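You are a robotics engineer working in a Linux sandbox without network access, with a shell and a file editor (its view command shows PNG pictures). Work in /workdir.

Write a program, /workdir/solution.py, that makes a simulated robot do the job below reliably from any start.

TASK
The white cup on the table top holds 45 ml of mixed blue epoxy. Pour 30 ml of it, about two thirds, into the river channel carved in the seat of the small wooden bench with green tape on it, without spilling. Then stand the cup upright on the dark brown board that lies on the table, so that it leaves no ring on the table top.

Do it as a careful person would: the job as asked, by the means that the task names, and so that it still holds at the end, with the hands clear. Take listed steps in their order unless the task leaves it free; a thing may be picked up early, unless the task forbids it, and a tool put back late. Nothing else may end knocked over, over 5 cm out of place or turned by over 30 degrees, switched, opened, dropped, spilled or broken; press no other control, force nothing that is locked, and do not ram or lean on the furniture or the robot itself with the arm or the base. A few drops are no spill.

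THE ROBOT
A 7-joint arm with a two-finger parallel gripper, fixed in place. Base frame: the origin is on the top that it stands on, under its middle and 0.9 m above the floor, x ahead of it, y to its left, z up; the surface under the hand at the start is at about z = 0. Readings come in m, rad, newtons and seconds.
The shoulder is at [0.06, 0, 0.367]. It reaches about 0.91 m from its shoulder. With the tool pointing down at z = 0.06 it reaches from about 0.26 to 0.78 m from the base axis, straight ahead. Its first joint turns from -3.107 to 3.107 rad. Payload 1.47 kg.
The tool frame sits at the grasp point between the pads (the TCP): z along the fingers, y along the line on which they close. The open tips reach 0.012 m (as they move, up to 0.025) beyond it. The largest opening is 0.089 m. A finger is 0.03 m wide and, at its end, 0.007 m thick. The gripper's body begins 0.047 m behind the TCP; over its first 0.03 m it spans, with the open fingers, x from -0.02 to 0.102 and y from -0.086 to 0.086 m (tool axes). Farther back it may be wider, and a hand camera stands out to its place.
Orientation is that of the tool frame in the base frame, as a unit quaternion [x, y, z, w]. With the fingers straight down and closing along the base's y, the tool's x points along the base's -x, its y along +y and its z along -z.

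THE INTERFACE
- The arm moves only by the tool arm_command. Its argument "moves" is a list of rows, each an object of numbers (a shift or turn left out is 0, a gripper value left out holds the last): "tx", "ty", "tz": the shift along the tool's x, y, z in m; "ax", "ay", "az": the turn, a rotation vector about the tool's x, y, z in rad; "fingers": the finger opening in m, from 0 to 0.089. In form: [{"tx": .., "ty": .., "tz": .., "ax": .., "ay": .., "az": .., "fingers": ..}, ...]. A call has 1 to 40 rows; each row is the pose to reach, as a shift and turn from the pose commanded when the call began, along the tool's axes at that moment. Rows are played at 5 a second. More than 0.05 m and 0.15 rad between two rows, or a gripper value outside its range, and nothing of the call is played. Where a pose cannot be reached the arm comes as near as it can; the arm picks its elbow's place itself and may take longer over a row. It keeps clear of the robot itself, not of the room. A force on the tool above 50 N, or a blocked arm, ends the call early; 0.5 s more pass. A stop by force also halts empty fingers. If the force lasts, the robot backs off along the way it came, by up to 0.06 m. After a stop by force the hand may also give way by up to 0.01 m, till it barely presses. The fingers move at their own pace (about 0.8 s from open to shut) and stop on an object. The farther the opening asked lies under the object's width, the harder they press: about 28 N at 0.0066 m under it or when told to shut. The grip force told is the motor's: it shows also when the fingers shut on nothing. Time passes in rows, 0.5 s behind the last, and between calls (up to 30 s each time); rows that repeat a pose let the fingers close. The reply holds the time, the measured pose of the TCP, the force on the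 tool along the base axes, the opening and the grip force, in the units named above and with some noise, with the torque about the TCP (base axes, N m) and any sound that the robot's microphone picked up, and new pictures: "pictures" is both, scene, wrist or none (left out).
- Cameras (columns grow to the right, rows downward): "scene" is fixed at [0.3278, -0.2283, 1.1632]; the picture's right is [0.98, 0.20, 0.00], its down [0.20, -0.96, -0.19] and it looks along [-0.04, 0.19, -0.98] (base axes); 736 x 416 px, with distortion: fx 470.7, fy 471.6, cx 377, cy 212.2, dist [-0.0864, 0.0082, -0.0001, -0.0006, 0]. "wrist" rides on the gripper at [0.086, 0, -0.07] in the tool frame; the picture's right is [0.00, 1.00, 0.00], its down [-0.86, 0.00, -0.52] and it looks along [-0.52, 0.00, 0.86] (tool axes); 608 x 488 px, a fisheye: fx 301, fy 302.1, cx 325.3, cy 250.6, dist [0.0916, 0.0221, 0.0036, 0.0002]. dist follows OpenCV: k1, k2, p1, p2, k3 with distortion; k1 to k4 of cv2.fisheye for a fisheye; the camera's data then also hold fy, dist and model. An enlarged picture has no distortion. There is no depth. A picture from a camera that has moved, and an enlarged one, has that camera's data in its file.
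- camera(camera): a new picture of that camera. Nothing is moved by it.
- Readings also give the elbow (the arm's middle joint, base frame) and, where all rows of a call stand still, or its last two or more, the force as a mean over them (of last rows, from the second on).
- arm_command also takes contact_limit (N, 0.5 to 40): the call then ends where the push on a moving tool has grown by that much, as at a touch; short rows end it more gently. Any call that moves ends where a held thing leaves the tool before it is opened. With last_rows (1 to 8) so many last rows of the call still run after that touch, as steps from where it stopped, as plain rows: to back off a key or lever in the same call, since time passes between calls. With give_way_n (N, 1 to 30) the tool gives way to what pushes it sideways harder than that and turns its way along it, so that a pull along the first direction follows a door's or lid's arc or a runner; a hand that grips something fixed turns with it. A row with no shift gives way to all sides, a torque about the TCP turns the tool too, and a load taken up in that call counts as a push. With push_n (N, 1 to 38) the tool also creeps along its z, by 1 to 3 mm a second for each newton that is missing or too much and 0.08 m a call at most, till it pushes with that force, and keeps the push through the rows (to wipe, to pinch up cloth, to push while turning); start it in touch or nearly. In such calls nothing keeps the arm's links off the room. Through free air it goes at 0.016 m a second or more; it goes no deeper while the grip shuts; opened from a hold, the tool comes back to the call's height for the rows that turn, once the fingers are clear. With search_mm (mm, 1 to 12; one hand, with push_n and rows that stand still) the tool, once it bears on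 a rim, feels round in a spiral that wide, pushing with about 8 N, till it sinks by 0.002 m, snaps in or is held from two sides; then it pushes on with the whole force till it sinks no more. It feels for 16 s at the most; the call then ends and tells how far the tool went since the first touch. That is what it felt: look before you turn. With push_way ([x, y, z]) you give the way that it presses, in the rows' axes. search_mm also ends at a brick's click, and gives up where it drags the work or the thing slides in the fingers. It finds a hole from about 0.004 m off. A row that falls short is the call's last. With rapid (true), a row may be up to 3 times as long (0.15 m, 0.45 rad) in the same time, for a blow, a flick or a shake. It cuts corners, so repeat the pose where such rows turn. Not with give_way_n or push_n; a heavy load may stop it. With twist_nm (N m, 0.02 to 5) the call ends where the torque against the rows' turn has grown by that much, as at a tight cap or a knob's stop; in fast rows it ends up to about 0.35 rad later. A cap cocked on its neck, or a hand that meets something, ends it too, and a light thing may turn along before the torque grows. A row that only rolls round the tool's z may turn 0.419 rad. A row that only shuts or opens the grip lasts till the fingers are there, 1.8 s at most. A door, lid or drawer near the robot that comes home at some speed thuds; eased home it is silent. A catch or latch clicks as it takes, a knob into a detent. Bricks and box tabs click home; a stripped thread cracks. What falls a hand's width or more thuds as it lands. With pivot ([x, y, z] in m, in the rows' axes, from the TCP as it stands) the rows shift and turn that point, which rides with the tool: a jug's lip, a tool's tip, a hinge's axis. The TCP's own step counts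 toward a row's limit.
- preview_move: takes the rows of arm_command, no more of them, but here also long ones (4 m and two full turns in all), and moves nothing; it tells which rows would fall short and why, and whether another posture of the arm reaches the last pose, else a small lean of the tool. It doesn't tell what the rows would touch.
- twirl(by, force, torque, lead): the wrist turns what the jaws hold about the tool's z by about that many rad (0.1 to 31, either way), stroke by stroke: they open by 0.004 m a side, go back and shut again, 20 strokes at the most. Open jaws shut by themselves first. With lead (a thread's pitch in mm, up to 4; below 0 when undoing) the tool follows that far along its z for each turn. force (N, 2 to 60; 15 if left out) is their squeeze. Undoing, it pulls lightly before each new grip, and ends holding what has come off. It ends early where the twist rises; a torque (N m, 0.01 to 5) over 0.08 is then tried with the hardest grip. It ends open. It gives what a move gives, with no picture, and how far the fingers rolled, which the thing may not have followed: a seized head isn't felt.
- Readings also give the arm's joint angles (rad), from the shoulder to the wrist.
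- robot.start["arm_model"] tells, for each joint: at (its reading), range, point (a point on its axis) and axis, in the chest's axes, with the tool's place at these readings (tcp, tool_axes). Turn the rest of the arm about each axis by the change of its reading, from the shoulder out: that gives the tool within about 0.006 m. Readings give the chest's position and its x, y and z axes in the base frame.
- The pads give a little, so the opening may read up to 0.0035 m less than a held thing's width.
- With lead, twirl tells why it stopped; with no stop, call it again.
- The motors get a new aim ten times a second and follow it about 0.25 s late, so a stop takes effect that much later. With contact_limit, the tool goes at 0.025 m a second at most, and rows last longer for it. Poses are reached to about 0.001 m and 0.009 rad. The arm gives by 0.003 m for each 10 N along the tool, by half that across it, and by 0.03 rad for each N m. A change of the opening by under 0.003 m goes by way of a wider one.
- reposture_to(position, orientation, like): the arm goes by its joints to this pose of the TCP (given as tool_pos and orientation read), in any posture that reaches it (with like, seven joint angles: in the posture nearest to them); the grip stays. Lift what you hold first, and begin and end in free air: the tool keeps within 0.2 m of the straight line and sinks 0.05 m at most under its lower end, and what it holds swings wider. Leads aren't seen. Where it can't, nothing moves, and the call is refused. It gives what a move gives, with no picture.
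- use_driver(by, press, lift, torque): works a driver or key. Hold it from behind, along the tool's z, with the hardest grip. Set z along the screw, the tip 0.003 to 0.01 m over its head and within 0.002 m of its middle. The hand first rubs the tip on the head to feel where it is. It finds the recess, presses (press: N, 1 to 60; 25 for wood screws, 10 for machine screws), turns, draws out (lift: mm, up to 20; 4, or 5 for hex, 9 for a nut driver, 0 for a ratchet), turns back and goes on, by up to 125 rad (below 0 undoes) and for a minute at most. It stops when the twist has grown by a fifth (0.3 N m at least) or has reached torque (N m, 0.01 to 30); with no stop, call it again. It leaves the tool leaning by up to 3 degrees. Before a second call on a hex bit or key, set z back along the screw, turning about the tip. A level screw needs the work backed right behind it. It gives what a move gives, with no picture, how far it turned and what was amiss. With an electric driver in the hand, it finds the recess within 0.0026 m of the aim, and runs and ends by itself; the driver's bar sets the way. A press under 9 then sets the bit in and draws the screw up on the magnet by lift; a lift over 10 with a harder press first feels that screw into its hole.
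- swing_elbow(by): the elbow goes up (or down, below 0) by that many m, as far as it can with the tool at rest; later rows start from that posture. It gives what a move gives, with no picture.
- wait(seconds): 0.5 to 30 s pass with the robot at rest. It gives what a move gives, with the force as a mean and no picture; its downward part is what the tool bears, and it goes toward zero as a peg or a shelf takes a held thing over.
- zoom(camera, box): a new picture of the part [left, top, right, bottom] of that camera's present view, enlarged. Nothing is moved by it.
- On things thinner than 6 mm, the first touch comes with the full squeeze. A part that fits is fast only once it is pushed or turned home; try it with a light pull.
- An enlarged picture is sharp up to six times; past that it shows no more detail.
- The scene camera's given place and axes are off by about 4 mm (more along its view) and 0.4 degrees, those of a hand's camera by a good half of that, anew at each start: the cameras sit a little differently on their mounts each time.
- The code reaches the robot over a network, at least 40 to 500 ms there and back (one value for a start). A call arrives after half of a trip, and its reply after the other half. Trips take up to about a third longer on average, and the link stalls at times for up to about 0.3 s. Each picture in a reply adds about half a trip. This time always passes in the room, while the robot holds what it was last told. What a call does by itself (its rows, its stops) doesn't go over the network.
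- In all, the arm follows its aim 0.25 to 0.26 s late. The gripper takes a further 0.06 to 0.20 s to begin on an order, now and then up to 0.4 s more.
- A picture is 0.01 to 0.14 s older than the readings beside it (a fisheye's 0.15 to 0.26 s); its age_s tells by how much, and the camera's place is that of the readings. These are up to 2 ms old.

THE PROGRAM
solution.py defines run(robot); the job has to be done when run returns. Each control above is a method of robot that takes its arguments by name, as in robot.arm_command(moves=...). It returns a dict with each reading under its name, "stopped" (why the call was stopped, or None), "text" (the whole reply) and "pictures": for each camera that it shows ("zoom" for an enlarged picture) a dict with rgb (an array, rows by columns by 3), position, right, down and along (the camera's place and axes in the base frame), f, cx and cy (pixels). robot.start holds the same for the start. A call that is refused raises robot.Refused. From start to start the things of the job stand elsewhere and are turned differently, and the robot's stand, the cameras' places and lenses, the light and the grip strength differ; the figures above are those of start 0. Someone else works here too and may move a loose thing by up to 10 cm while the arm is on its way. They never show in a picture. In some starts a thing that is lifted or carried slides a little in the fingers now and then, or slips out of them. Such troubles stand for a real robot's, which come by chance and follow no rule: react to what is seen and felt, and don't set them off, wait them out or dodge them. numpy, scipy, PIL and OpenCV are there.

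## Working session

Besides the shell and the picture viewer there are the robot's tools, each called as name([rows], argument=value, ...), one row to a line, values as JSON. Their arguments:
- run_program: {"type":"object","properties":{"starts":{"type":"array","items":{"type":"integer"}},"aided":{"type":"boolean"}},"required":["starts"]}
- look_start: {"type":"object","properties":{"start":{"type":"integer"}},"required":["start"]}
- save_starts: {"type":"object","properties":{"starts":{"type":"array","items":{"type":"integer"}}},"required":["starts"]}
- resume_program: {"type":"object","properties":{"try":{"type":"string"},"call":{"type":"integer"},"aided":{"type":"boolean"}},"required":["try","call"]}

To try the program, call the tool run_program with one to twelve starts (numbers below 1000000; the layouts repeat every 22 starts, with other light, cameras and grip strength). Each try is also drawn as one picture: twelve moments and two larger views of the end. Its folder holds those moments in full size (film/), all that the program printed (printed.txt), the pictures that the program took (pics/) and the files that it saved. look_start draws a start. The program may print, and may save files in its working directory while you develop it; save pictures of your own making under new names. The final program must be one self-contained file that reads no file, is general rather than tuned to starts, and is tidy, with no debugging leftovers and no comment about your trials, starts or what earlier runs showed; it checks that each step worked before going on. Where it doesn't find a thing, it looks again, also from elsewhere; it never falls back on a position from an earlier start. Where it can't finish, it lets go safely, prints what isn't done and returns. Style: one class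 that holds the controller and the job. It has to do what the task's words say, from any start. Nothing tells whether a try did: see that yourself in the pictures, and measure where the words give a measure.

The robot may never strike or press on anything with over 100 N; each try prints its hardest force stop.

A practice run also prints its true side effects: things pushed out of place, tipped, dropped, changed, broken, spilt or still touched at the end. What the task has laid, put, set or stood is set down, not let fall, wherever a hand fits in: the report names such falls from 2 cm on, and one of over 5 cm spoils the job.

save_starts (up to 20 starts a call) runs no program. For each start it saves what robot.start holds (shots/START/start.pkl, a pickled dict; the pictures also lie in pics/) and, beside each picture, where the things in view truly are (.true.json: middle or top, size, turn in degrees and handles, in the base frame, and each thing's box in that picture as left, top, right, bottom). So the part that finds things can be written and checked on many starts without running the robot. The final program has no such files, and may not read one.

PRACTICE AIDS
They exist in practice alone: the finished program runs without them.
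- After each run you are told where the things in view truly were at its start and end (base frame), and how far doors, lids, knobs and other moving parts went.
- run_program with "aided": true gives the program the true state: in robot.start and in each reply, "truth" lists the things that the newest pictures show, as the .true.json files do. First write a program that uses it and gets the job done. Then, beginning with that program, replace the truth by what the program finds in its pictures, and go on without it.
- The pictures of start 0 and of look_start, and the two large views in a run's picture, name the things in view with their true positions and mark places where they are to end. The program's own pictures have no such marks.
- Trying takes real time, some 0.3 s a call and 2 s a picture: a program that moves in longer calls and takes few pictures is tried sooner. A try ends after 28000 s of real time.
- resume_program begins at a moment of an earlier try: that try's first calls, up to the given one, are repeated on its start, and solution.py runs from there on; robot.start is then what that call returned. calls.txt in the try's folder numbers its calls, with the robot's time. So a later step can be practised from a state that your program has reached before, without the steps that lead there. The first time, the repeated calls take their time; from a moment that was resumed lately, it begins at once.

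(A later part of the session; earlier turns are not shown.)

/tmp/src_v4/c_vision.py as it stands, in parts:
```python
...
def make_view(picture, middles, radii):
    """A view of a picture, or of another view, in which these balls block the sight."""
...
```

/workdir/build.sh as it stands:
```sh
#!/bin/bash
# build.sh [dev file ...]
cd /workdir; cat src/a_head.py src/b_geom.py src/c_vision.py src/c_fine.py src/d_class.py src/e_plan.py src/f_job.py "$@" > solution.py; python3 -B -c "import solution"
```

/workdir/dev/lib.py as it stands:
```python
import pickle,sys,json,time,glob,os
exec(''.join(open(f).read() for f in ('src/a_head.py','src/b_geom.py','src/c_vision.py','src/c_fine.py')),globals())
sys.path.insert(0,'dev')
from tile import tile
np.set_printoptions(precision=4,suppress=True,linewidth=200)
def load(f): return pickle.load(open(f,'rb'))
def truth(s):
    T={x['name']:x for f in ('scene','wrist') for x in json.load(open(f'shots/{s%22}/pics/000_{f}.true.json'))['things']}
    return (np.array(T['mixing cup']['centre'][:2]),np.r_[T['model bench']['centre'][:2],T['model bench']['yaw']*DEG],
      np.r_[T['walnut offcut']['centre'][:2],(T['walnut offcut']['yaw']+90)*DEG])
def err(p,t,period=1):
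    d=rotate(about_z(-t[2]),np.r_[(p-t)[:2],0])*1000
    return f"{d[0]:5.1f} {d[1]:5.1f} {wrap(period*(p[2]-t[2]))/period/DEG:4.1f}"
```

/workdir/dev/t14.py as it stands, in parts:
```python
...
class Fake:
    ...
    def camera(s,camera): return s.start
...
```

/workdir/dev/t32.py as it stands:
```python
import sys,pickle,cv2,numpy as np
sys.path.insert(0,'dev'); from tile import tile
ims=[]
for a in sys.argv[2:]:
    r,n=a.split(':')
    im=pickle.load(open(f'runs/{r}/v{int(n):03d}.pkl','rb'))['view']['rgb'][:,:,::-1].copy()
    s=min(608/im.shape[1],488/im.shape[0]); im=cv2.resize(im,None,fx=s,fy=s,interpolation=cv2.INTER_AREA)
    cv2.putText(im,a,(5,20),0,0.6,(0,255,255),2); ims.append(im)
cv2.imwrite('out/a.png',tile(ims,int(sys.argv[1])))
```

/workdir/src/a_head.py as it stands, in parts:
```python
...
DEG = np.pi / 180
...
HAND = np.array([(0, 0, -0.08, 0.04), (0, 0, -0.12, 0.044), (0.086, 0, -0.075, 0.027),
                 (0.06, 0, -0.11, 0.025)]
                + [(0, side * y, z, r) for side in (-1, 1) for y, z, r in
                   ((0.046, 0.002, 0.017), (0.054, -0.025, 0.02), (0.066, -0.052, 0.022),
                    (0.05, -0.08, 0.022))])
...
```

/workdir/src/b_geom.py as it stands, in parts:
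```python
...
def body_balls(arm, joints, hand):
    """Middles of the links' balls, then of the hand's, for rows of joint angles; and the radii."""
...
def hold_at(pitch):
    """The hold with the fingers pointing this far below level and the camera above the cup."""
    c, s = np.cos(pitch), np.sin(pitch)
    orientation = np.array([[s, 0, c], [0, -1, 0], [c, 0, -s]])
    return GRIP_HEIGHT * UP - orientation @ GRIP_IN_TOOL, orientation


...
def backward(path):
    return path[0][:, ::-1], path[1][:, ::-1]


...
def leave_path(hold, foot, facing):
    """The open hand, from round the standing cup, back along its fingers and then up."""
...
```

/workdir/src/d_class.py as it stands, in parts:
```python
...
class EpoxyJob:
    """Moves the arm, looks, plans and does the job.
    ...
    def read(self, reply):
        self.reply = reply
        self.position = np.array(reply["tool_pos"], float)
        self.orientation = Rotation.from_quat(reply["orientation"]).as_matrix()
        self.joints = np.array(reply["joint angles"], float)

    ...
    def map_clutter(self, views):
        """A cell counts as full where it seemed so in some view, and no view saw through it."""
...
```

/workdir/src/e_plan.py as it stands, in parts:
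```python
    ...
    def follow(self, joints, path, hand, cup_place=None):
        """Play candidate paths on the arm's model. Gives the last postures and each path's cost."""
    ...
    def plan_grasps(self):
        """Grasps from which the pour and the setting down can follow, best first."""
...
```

View /workdir/runs/028_start14/film.png

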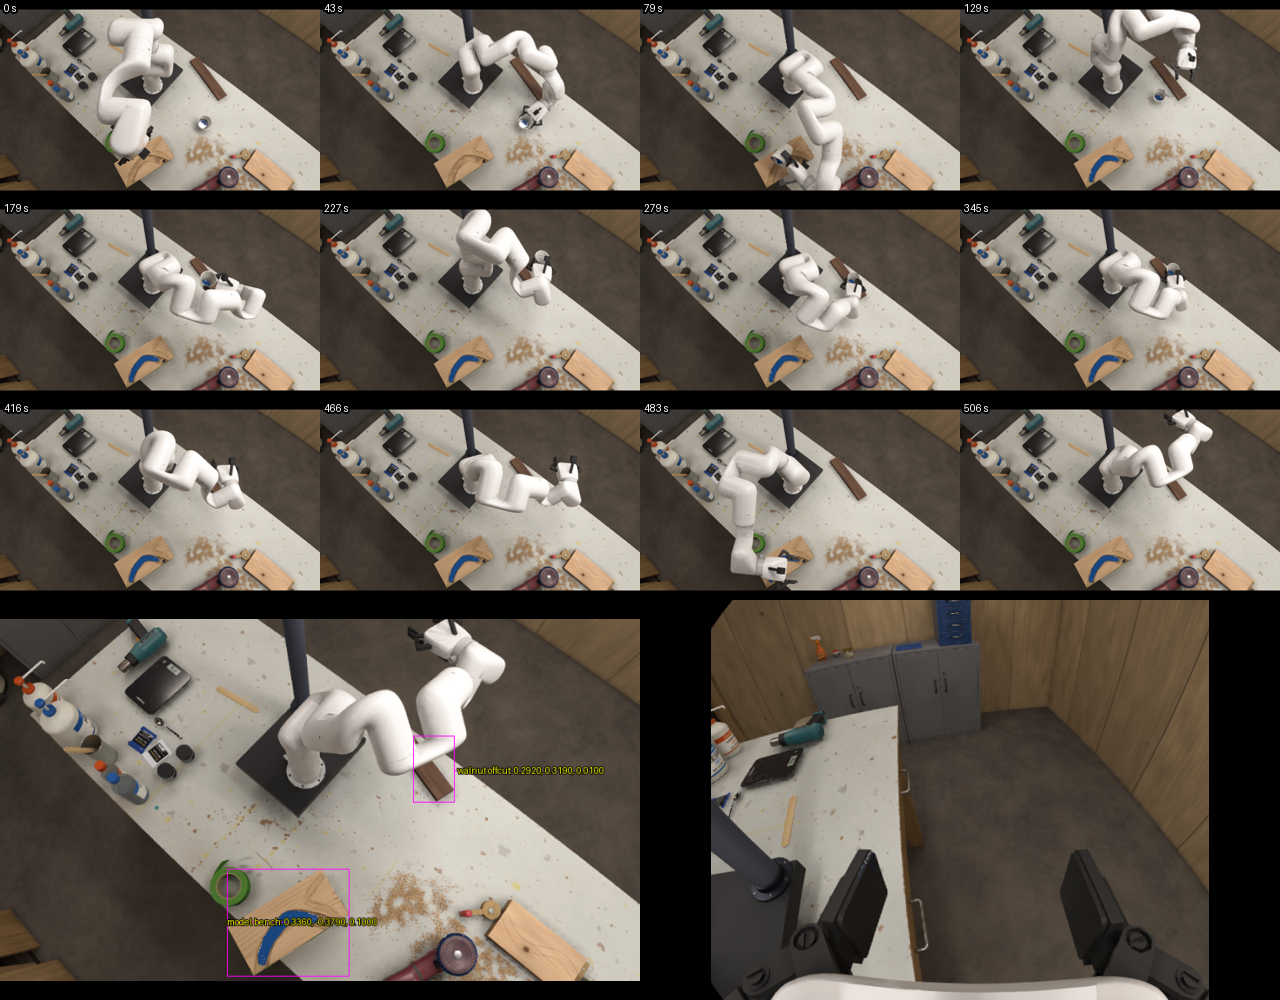

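```bash
cd /workdir && cp solution.py /tmp/sol_028.py && sed -n 40,46p runs/028_start14/calls.txt | cut -c1-300; sed -n 76,79p runs/028_start14/calls.txt | cut -c1-300; grep -h "tighten" runs/0{0,1,2}[0-7]*/printed.txt | head -30; cat > solution.py <<'EOF'
def show(r, what):
    print(what, r['time_s'], r['finger_gap'], r['grip_force'], r['tool_pos'], r['stopped'], [(t['centre'], t['tilt']) for t in r.get('truth') or [] if 'cup' in t['name']], [l for l in r['text'].split('\n') if 'heard' in l])
def run(robot):
    show(robot.start, 'start')
    show(robot.arm_command(moves=[{'fingers': 0.0729, 'tx': 0.0005}]), 'tighten')
    for _ in range(3):
        show(robot.wait(seconds=0.5), 'wait')
EOF
```

```text
40 114.2 s camera
41 114.3 s camera
42 122.2 s arm_command
43 123.9 s arm_command
44 125.0 s wait
45 126.1 s wait
46 127.1 s wait
76 192.2 s wait
77 194.6 s arm_command
78 194.7 s camera
79 196.7 s camera
   !! tighten 23 (0.0725, 0.1) sq 6.0 0.0689 0.0688 0.1
   !! tighten 60 (0.0736, 0.1) sq 5.3 0.0689 0.0686 0.0
   !! tighten 28 (0.0736, 3.8) sq 3.9 0.0689 0.0716 7.4
   !! tighten 60 (0.07, 3.8) sq 4.0 0.0658 0.068 7.8
   !! tighten 39 (0.0753, 0.1) sq 3.7 0.0689 0.0692 0.1
   !! tighten 23 (0.0716, 0.0) sq 8.5 0.0689 0.0687 0.1
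   !! tighten 57 (0.0725, 0.1) sq 7.2 0.0689 0.0692 0.2
   !! tighten 20 (0.0735, 3.0) sq 3.1 0.0689 0.0705 6.5
   !! tighten 52 (0.0718, 0.0) sq 6.7 0.0689 0.0686 0.1
   !! tighten 27 (0.0729, 3.6) sq 5.0 0.0689 0.0704 6.8
   !! tighten 33 (0.0685, 0.0) sq 9.8 0.0658 0.0652 0.1
   !! tighten 254 (0.0736, 4.8) sq 4.6 0.0689 0.0713 5.7
   !! tighten 56 (0.0728, 2.4) sq 6.0 0.0689 0.0708 7.2
   !! tighten 61 (0.0693, 0.0) sq 9.5 0.0658 0.0661 0.0
   !! tighten 31 (0.0728, 2.0) sq 6.0 0.0689 0.0713 6.2
   !! tighten 51 (0.0695, 2.4) sq 9.3 0.0658 0.0684 6.5
   !! tighten 37 (0.073, 2.0) sq 5.8 0.0689 0.0701 5.6
   !! tighten 54 (0.0691, 2.1) sq 9.7 0.0658 0.0675 5.5
   !! tighten 31 (0.0716, 0.3) sq 7.2 0.0689 0.0687 0.1
   !! tighten 31 (0.0723, 2.3) sq 6.5 0.0689 0.0707 5.8
   !! tighten 48 (0.0679, 0.1) sq 10.9 0.0658 0.066 0.0
   !! tighten 34 (0.0714, 0.0) sq 7.4 0.0689 0.0686 0.0
   !! tighten 116 (0.0766, 0.5) 0.0729 0.0737 3.3
```

resume_program(try="runs/028_start14", call=76, aided=true)

```text
start 14: the program ran to its end; ended at 201 s after 4 calls; force stops 0; side effects: mixing cup tipped; spilled 4 ml or g; mixing cup was dropped, not set down; something was spilt; picture: runs/029_start14/film.png
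truly, at the start (base frame, m): mixing cup middle [0.465, 0.027, 0.047], turned 48.0 degrees; model bench middle [0.336, -0.379, 0.1], turned 72.0 degrees; walnut offcut middle [0.292, 0.319, 0.01], turned 73.0 degrees; long tape strip middle [0.423, -0.339, 0.178], turned 72.0 degrees; short tape strip middle [0.363, -0.509, 0.183], turned 72.0 degrees
truly, at the end (base frame, m): model bench middle [0.336, -0.379, 0.1], turned 72.0 degrees; walnut offcut middle [0.293, 0.319, 0.01], turned 72.0 degrees
truly, parts that move: cam clamp lever turns from 0 (shut) to 90 (open) degrees: 0 at the start, 0 to 0 on the way, 0 at the end; rasp disc turns from 0 (shut) to 360 (open) degrees: 0 at the start, 0 to 0 on the way, 0 at the end; grinder switch slides from 0 (shut) to 12 (open) mm: 0 at the start, 0 to 0 on the way, 0 at the end; tape tail turns from -8 (shut) to 120 (open) degrees: 0 at the start, 0 to 0 on the way, 0 at the end
start 196.1 0.0759 0.1 [0.3176, 0.3061, 0.1214] None [([0.07, 0.291, -0.865], 81)] []
tighten 197.3 0.0725 0.0 [0.3174, 0.3063, 0.1224] None [([0.07, 0.291, -0.865], 81)] []
wait 198.4 0.0725 0.1 [0.3175, 0.3063, 0.1224] None [([0.07, 0.291, -0.865], 81)] []
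wait 199.5 0.0725 0.0 [0.3175, 0.3063, 0.1224] None [([0.07, 0.291, -0.865], 81)] []
wait 200.5 0.0725 0.0 [0.3175, 0.3063, 0.1224] None [([0.07, 0.291, -0.865], 81)] []
```

```bash
cd /workdir && sed -n 9,16p runs/028_start20/log.txt | cut -c1-200; cat > solution.py <<'EOF'
def show(r, what):
    print(what, r['time_s'], r['finger_gap'], r['grip_force'], r['tool_pos'], r['stopped'], [(t['centre'], t['tilt']) for t in r.get('truth') or [] if 'cup' in t['name']], [l for l in r['text'].split('\n') if 'heard' in l])
def run(robot):
    show(robot.start, 'start')
    print(robot.arm_command(moves=[{'fingers': 0.0729}]*5)['text'])
    for _ in range(2):
        show(robot.wait(seconds=0.5), 'wait')
    show(robot.arm_command(moves=[{'tx': -0.005}]), 'down')
    show(robot.arm_command(moves=[{'tx': -0.015}]*3), 'down')
    show(robot.arm_command(moves=[{'fingers': 0.089}]*5), 'open')
    for f in (0.087, 0.084, 0.0809, 0.0775):
        show(robot.arm_command(moves=[{'fingers': f, 'tx': 0.0005}]), f)
        show(robot.wait(seconds=0.5), 'wait')
EOF
```

```text
18 54.6 arm_command gap 0.0767 f 1.9 pos [0.8825, 0.0425, 0.3131] F [-0.3, 0.1, -0.2] [([0.893, 0.044, 0.301], 0)]
22 63.0 arm_command gap 0.0767 f 2.7 pos [0.88, 0.0516, 0.283] F [-0.3, -0.3, -0.3] [([0.889, 0.062, 0.274], 44)]
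24 66.8 arm_command gap 0.0767 f 2.3 pos [0.8873, 0.0485, 0.2939] F [-0.3, 0.1, -1.6] [([0.896, 0.061, 0.289], 64)]
25 67.9 wait gap 0.0767 f 2.0 pos [0.8873, 0.0485, 0.2936] F [-0.1, 0.3, -0.6] [([0.896, 0.061, 0.288], 64)]
27 75.4 arm_command gap 0.0767 f 2.5 pos [0.888, 0.0464, 0.2978] F [-0.5, -0.6, 0.0] [([0.897, 0.059, 0.294], 70)]
28 81.6 arm_command gap 0.0767 f 1.9 pos [0.8876, 0.0423, 0.3015] F [0.3, 0.2, -0.4] [([0.897, 0.056, 0.299], 77)]
29 83.3 wait gap 0.0767 f 2.2 pos [0.8877, 0.0422, 0.3013] F [-1.1, -0.2, -0.8] [([0.897, 0.055, 0.299], 77)]
31 87.4 arm_command gap 0.0767 f 2.1 pos [0.8885, 0.0402, 0.3018] F [-0.4, -0.4, -1.0] [([0.897, 0.053, 0.3], 79)]
```

resume_program(try="runs/028_start20", call=13, aided=true)

```text
start 20: the program ran to its end; ended at 61 s after 14 calls; force stops 0; side effects: mixing cup is still touched; picture: runs/030_start20/film.png
truly, at the start (base frame, m): mixing cup middle [0.866, -0.204, 0.047], turned 96.0 degrees; model bench middle [0.952, 0.022, 0.1], turned 15.0 degrees; walnut offcut middle [0.672, -0.269, 0.01], turned -7.0 degrees; rasp disc middle [0.333, -0.057, 0.101], turned to 0.0 degrees (shut 0.0, open 360.0)
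truly, at the end (base frame, m): mixing cup middle [0.861, -0.201, 0.047], turned 97.0 degrees; model bench middle [0.952, 0.022, 0.1], turned 15.0 degrees; walnut offcut middle [0.672, -0.269, 0.01], turned -7.0 degrees; short tape strip middle [0.86, -0.078, 0.183], turned 15.0 degrees; long tape strip middle [1.028, -0.015, 0.178], turned 15.0 degrees
truly, parts that move: rasp disc turns from 0 (shut) to 360 (open) degrees: 0 at the start, 0 to 0 on the way, 0 at the end
start 42.7 0.0774 2.2 [0.8572, -0.2015, 0.0769] None [([0.866, -0.202, 0.066], 0)] []
time_s: 44.6
tool_pos: [0.8572, -0.2017, 0.0778]
orientation: [0.798, 0.003, 0.603, -0.002]
ft_force: [0.3, 0.2, -0.5]
mean force: [0.04, -0.26, -0.14]
torque: [-0.03, 0.02, 0.01]
finger_gap: 0.0753
grip_force: 6.2
joint angles: [-0.044, 1.379, -0.436, 1.018, 2.74, 0.646, -2.429]
elbow: [0.3553, -0.0339, 0.3771]
joints allow a turn about the tool's z of: [6.283, -1.047]
chest position: [0.0001, 0.0, 0.367]
chest axes: [[1.0, 0.0, 0.0], [0.0, 1.0, 0.0], [0.0, 0.0, 1.0]]
wait 45.8 0.0753 5.8 [0.8572, -0.2017, 0.0778] None [([0.867, -0.202, 0.067], 0)] []
wait 47.0 0.0753 5.8 [0.8572, -0.2017, 0.0778] None [([0.867, -0.202, 0.067], 0)] []
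down 47.8 0.0753 5.6 [0.8562, -0.201, 0.0731] None [([0.866, -0.201, 0.062], 0)] []
down 49.1 0.0753 6.4 [0.8512, -0.2018, 0.0601] None [([0.861, -0.202, 0.049], 0)] []
open 51.0 0.0887 0.0 [0.8511, -0.2018, 0.0599] None [([0.861, -0.201, 0.047], 0)] []
0.087 51.9 0.0887 0.1 [0.8524, -0.2013, 0.0601] None [([0.861, -0.201, 0.047], 0)] []
wait 53.0 0.0887 0.0 [0.8522, -0.2014, 0.06] None [([0.861, -0.201, 0.047], 0)] []
0.084 54.1 0.0839 0.0 [0.8522, -0.2014, 0.0599] None [([0.861, -0.201, 0.047], 0)] []
wait 55.3 0.0839 0.1 [0.8522, -0.2014, 0.06] None [([0.861, -0.201, 0.047], 0)] []
0.0809 56.7 0.0809 0.0 [0.8535, -0.2012, 0.0604] None [([0.861, -0.201, 0.047], 0)] []
wait 57.9 0.0809 0.1 [0.8535, -0.2012, 0.0605] None [([0.861, -0.201, 0.047], 0)] []
0.0775 59.3 0.078 1.1 [0.8525, -0.2015, 0.0615] None [([0.861, -0.201, 0.047], 0)] []
wait 60.5 0.078 2.6 [0.8525, -0.2015, 0.0614] None [([0.861, -0.201, 0.047], 0)] []
```

```bash
cd /workdir && cat > solution.py <<'EOF'
def show(r, what):
    print(what, r['time_s'], r['finger_gap'], r['grip_force'], r['tool_pos'], r['ft_force'], r['stopped'], [(t['centre'], t['tilt']) for t in r.get('truth') or [] if 'cup' in t['name']], [l for l in r['text'].split('\n') if 'heard' in l])
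def run(robot):
    show(robot.start, 'start'); print(robot.start['text'])
    robot.camera(camera='wrist')
    for _ in range(4):
        show(robot.wait(seconds=0.5), 'wait')
    robot.camera(camera='wrist')
    for step in (0.0025, 0.0029, 0.0031, 0.0031, 0.0034, 0.0038, 0.0042, 0.005):
        robot.arm_command(moves=[{'fingers': 0.089}] * 2)
        a = robot.arm_command(moves=[{'fingers': 0.076}] * 4)
        b = robot.arm_command(moves=[{'fingers': 0.076 - step, 'tx': 0.001}])
        c = robot.wait(seconds=1)
        robot.arm_command(moves=[{'fingers': 0.089}] * 2)
        d = robot.arm_command(moves=[{'fingers': 0.076}] * 4)
        e = robot.arm_command(moves=[{'fingers': 0.076 - step}])
        print(step, a['finger_gap'], b['finger_gap'], c['finger_gap'], round(b['time_s'] - a['time_s'], 1), '|', d['finger_gap'], e['finger_gap'], round(e['time_s'] - d['time_s'], 1))
EOF
```

```text
(no output)
```

resume_program(try="runs/028_start14", call=42, aided=true)

```text
start 14: the program ran to its end; ended at 208 s after 62 calls; force stops 0; side effects: mixing cup tipped; spilled 4 ml or g; mixing cup was dropped, not set down; something was spilt; picture: runs/031_start14/film.png
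truly, at the start (base frame, m): mixing cup middle [0.465, 0.027, 0.047], turned 48.0 degrees; model bench middle [0.336, -0.379, 0.1], turned 72.0 degrees; walnut offcut middle [0.292, 0.319, 0.01], turned 73.0 degrees; long tape strip middle [0.423, -0.339, 0.178], turned 72.0 degrees; short tape strip middle [0.363, -0.509, 0.183], turned 72.0 degrees
truly, at the end (base frame, m): mixing cup middle [0.634, 0.831, -0.865], turned 29.0 degrees; model bench middle [0.336, -0.379, 0.1], turned 72.0 degrees; walnut offcut middle [0.292, 0.319, 0.01], turned 73.0 degrees
truly, parts that move: cam clamp lever turns from 0 (shut) to 90 (open) degrees: 0 at the start, 0 to 0 on the way, 0 at the end; rasp disc turns from 0 (shut) to 360 (open) degrees: 0 at the start, 0 to 0 on the way, 0 at the end; grinder switch slides from 0 (shut) to 12 (open) mm: 0 at the start, 0 to 0 on the way, 0 at the end; tape tail turns from -8 (shut) to 120 (open) degrees: 0 at the start, 0 to 0 on the way, 0 at the end
start 123.4 0.0752 1.3 [0.2861, 0.3227, 0.3099] [0.0, 0.3, -0.7] None [([0.296, 0.317, 0.302], 7)] []
time_s: 123.4
tool_pos: [0.2861, 0.3227, 0.3099]
orientation: [0.776, -0.187, 0.575, 0.179]
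ft_force: [0.0, 0.3, -0.7]
torque: [0.01, -0.01, 0.01]
finger_gap: 0.0752
grip_force: 1.3
joint angles: [1.74, 0.216, -0.216, 2.208, -0.986, 1.639, 2.435]
elbow: [0.0529, 0.1158, 0.6399]
joints allow a turn about the tool's z of: [0.524, -5.411]
chest position: [0.0001, 0.0, 0.367]
chest axes: [[1.0, 0.0, 0.0], [0.0, 1.0, 0.0], [0.0, 0.0, 1.0]]
wait 124.6 0.0752 1.4 [0.2862, 0.3227, 0.3101] [0.0, 0.2, -0.1] None [([0.296, 0.317, 0.302], 7)] []
wait 125.6 0.0752 1.4 [0.2862, 0.3227, 0.3101] [1.0, 0.4, -0.4] None [([0.296, 0.317, 0.302], 7)] []
wait 126.7 0.0752 1.2 [0.2862, 0.3227, 0.3101] [0.4, 0.4, -0.1] None [([0.296, 0.317, 0.302], 7)] []
wait 127.8 0.0752 0.7 [0.2862, 0.3227, 0.3101] [-0.3, 0.4, -0.2] None [([0.296, 0.317, 0.302], 7)] []
0.0025 0.076 0.0736 0.0736 1.3 | 0.0758 0.0727 1.2
0.0029 0.0759 0.0728 0.0728 1.2 | 0.0758 0.0726 1.3
0.0031 0.0759 0.0728 0.0728 1.2 | 0.0759 0.0729 1.3
0.0031 0.0763 0.073 0.073 1.3 | 0.076 0.0728 1.3
0.0034 0.0761 0.0728 0.0728 1.2 | 0.0761 0.0729 1.3
0.0038 0.0759 0.0719 0.0719 1.3 | 0.076 0.072 0.8
0.0042 0.0757 0.072 0.072 1.3 | 0.0758 0.072 1.4
0.005 0.0761 0.071 0.071 1.3 | 0.0759 0.0708 1.0
```

```bash
cd /workdir && ls runs | tail -4 && cat > solution.py <<'EOF'
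import numpy as np
from scipy.spatial.transform import Rotation
def cup(r):
    return [(t['centre'], t['tilt']) for t in r.get('truth') or [] if 'cup' in t['name']]
def run(robot):
    R = Rotation.from_quat(robot.start['orientation']).as_matrix()
    def lift(dz):
        s = np.array([0, 0, dz]) @ R
        return robot.arm_command(moves=[dict(zip(('tx', 'ty', 'tz'), map(float, s * k / 4))) for k in (1, 2, 3, 4)])
    lift(-0.019)
    for step in (0.002, 0.0031, 0.0031, 0.0031, 0.0035, 0.0035, 0.004, 0.004, 0.0045, 0.0045):
        robot.arm_command(moves=[{'fingers': 0.089}] * 2)
        robot.arm_command(moves=[{'fingers': 0.078}] * 5)
        a = lift(0.012)
        b = robot.arm_command(moves=[{'fingers': 0.078 - step}] * 5)
        print(step, a['finger_gap'], a['grip_force'], cup(a), '->', b['finger_gap'], b['grip_force'], cup(b), b['stopped'], round(b['time_s'] - a['time_s'], 1), b['tool_pos'][2])
        lift(0.058 - b['tool_pos'][2])
    robot.arm_command(moves=[{'fingers': 0.089}] * 2)
EOF
```

```text
028_start8
029_start14
030_start20
031_start14
```

resume_program(try="runs/028_start20", call=13, aided=true)

```text
start 20: the program ran to its end; ended at 130 s after 52 calls; force stops 0; side effects: none; picture: runs/032_start20/film.png
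truly, at the start (base frame, m): mixing cup middle [0.866, -0.204, 0.047], turned 96.0 degrees; model bench middle [0.952, 0.022, 0.1], turned 15.0 degrees; walnut offcut middle [0.672, -0.269, 0.01], turned -7.0 degrees; rasp disc middle [0.333, -0.057, 0.101], turned to 0.0 degrees (shut 0.0, open 360.0)
truly, at the end (base frame, m): mixing cup middle [0.881, -0.202, 0.047], turned 98.0 degrees; model bench middle [0.952, 0.022, 0.1], turned 15.0 degrees; walnut offcut middle [0.672, -0.269, 0.01], turned -7.0 degrees; short tape strip middle [0.86, -0.078, 0.183], turned 15.0 degrees; long tape strip middle [1.028, -0.015, 0.178], turned 15.0 degrees
truly, parts that move: rasp disc turns from 0 (shut) to 360 (open) degrees: 0 at the start, 0 to 0 on the way, 0 at the end
0.002 0.0784 2.2 [([0.867, -0.201, 0.059], 0)] -> 0.0766 4.1 [([0.867, -0.201, 0.058], 0)] None 1.9 0.0715
0.0031 0.078 0.2 [([0.868, -0.203, 0.061], 0)] -> 0.0763 3.2 [([0.869, -0.203, 0.06], 0)] None 1.8 0.071
0.0031 0.0781 0.2 [([0.868, -0.202, 0.058], 0)] -> 0.0762 2.3 [([0.869, -0.202, 0.058], 0)] None 1.9 0.0681
0.0031 0.0782 0.7 [([0.87, -0.202, 0.059], 0)] -> 0.0763 3.6 [([0.871, -0.201, 0.058], 0)] None 1.9 0.0697
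0.0035 0.0784 1.0 [([0.872, -0.202, 0.059], 0)] -> 0.0762 4.1 [([0.872, -0.202, 0.058], 0)] None 1.9 0.071
0.0035 0.078 0.2 [([0.873, -0.202, 0.058], 0)] -> 0.0755 3.6 [([0.874, -0.202, 0.059], 0)] None 1.8 0.0701
0.004 0.0783 0.0 [([0.874, -0.202, 0.058], 1)] -> 0.0753 3.9 [([0.875, -0.202, 0.058], 1)] None 1.9 0.069
0.004 0.0778 0.4 [([0.876, -0.203, 0.059], 0)] -> 0.0756 3.1 [([0.876, -0.203, 0.058], 0)] None 1.9 0.0701
0.0045 0.0786 0.3 [([0.877, -0.202, 0.059], 2)] -> 0.0753 4.2 [([0.878, -0.201, 0.057], 2)] None 1.9 0.0702
0.0045 0.0782 0.3 [([0.878, -0.202, 0.058], 1)] -> 0.0746 4.1 [([0.879, -0.202, 0.057], 1)] None 1.9 0.0706
```

```bash
cd /workdir && ./build.sh && cat > dev/t45.py <<'EOF'
import sys
exec(open('dev/lib.py').read()); exec(open('solution.py').read())
class R: pass
r=R(); r.start=load('shots/17/start.pkl'); j=EpoxyJob(r)
d=load('runs/028_start17/v012.pkl'); j.cup,j.bench,j.board=d['cup'],d['bench'],d['board']
for n in (1,2,4,5,8,9,11,12):
    e=load(f'runs/028_start17/v{n:03d}.pkl'); m,rad=body_balls(j.arm,e['q'][None],HAND)
    j.map_clutter([make_view(e['view'],m[0],rad)])
j.joints=d['q']; print(j.joints)
hold=hold_at(16*DEG); path=backward(leave_path(hold,j.cup[None],np.array([-2*DEG])))
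q=j.joints
for k in range(path[0].shape[1]):
    q,c=j.follow(q,(path[0][:,k:k+1],path[1][:,k:k+1]),HAND,j.cup); q=q[0]; print(k,path[0][0,k],q,c)
path=backward(path)
for k in range(path[0].shape[1]):
    q,c=j.follow(q,(path[0][:,k:k+1],path[1][:,k:k+1]),HAND,j.cup); q=q[0]; print(k,path[0][0,k],q,c)
j.joints=d['q']
for p in j.plan_grasps(): print(round(p['total'],2),round(p['cost'],2),p['pitch']/DEG,p['facing']/DEG,p['above'])
EOF
python3 dev/t45.py; python3 dev/t32.py 2 028_start17:11 028_start17:12
```

```text
[-0.522  0.738  2.143  2.71  -1.672  1.936  2.334]
0 [0.3114 0.2898 0.355 ] [-0.5178  0.7317  2.1386  2.7087 -1.6728  1.9356  2.3376] [0.0003]
1 [0.3114 0.2898 0.2983] [-0.3819  0.5988  1.9143  2.7278 -1.6922  1.83    2.5115] [0.0112]
2 [0.3114 0.2898 0.2417] [-0.0608  0.4549  1.531   2.7086 -1.7037  1.7027  2.694 ] [0.1522]
3 [0.3114 0.2898 0.185 ] [ 0.3277  0.5512  1.1049  2.6591 -1.7767  1.7321  2.8477] [0.5782]
4 [0.3114 0.2898 0.1284] [ 0.4918  0.7689  0.8965  2.5851 -1.8851  1.8355  2.955 ] [0.7939]
5 [0.3114 0.2898 0.0717] [ 0.5993  0.9612  0.7472  2.4852 -1.9752  1.8907  3.035 ] [inf]
6 [0.3354 0.289  0.0649] [ 0.5687  0.9562  0.6994  2.4687 -2.0429  1.8496  3.0125] [1.2711]
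7 [0.3594 0.2881 0.058 ] [ 0.541   0.955   0.6526  2.4453 -2.1077  1.8077  2.991 ] [1.2389]
0 [0.3594 0.2881 0.058 ] [ 0.541   0.955   0.6526  2.4453 -2.1077  1.8077  2.991 ] [1.2356]
1 [0.3354 0.289  0.0649] [ 0.5679  0.9567  0.6999  2.4688 -2.0433  1.8502  3.0123] [1.2689]
2 [0.3114 0.2898 0.0717] [ 0.5977  0.9624  0.7485  2.4854 -1.9762  1.8922  3.0344] [inf]
3 [0.3114 0.2898 0.1284] [ 0.4932  0.7678  0.8953  2.585  -1.8844  1.8341  2.9554] [0.7951]
4 [0.3114 0.2898 0.185 ] [ 0.3382  0.5407  1.0949  2.6586 -1.7718  1.7213  2.8496] [0.2704]
5 [0.3114 0.2898 0.2417] [ 0.0064  0.1978  1.4527  2.7044 -1.6071  1.4636  2.7114] [0.0498]
6 [0.3114 0.2898 0.2983] [ 0.0064  0.1978  1.4527  2.7417 -1.662   1.4636  2.5975] [inf]
7 [0.3114 0.2898 0.355 ] [ 0.0064  0.1978  1.4527  2.7682 -1.662   1.4636  2.5975] [inf]
2.47 1.13 16.0 -1.969511005607978 [-0.5045  0.7474  2.1297  2.7097 -1.6805  1.9519  2.3356]
2.57 0.97 16.0 -31.96951100560798 [ 1.8852  0.141  -0.4472  2.187  -1.0314  1.6429  2.3826]
3.09 1.72 25.0 -16.969511005607973 [-0.1071  1.0157  1.9155  2.4127 -1.6084  2.3341  2.4256]
4.22 1.88 25.0 -16.969511005607973 [ 1.1878  0.3633  0.3464  2.1333  1.9436 -1.4561 -0.6197]
4.23 2.89 35.0 -1.969511005607978 [-0.5129  1.0694  2.1804  2.6198 -1.5985  1.9854  2.1297]
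4.63 3.0 35.0 -16.969511005607973 [ 1.0075  0.2926  0.493   2.0864  2.0435 -1.3692 -0.7661]
```

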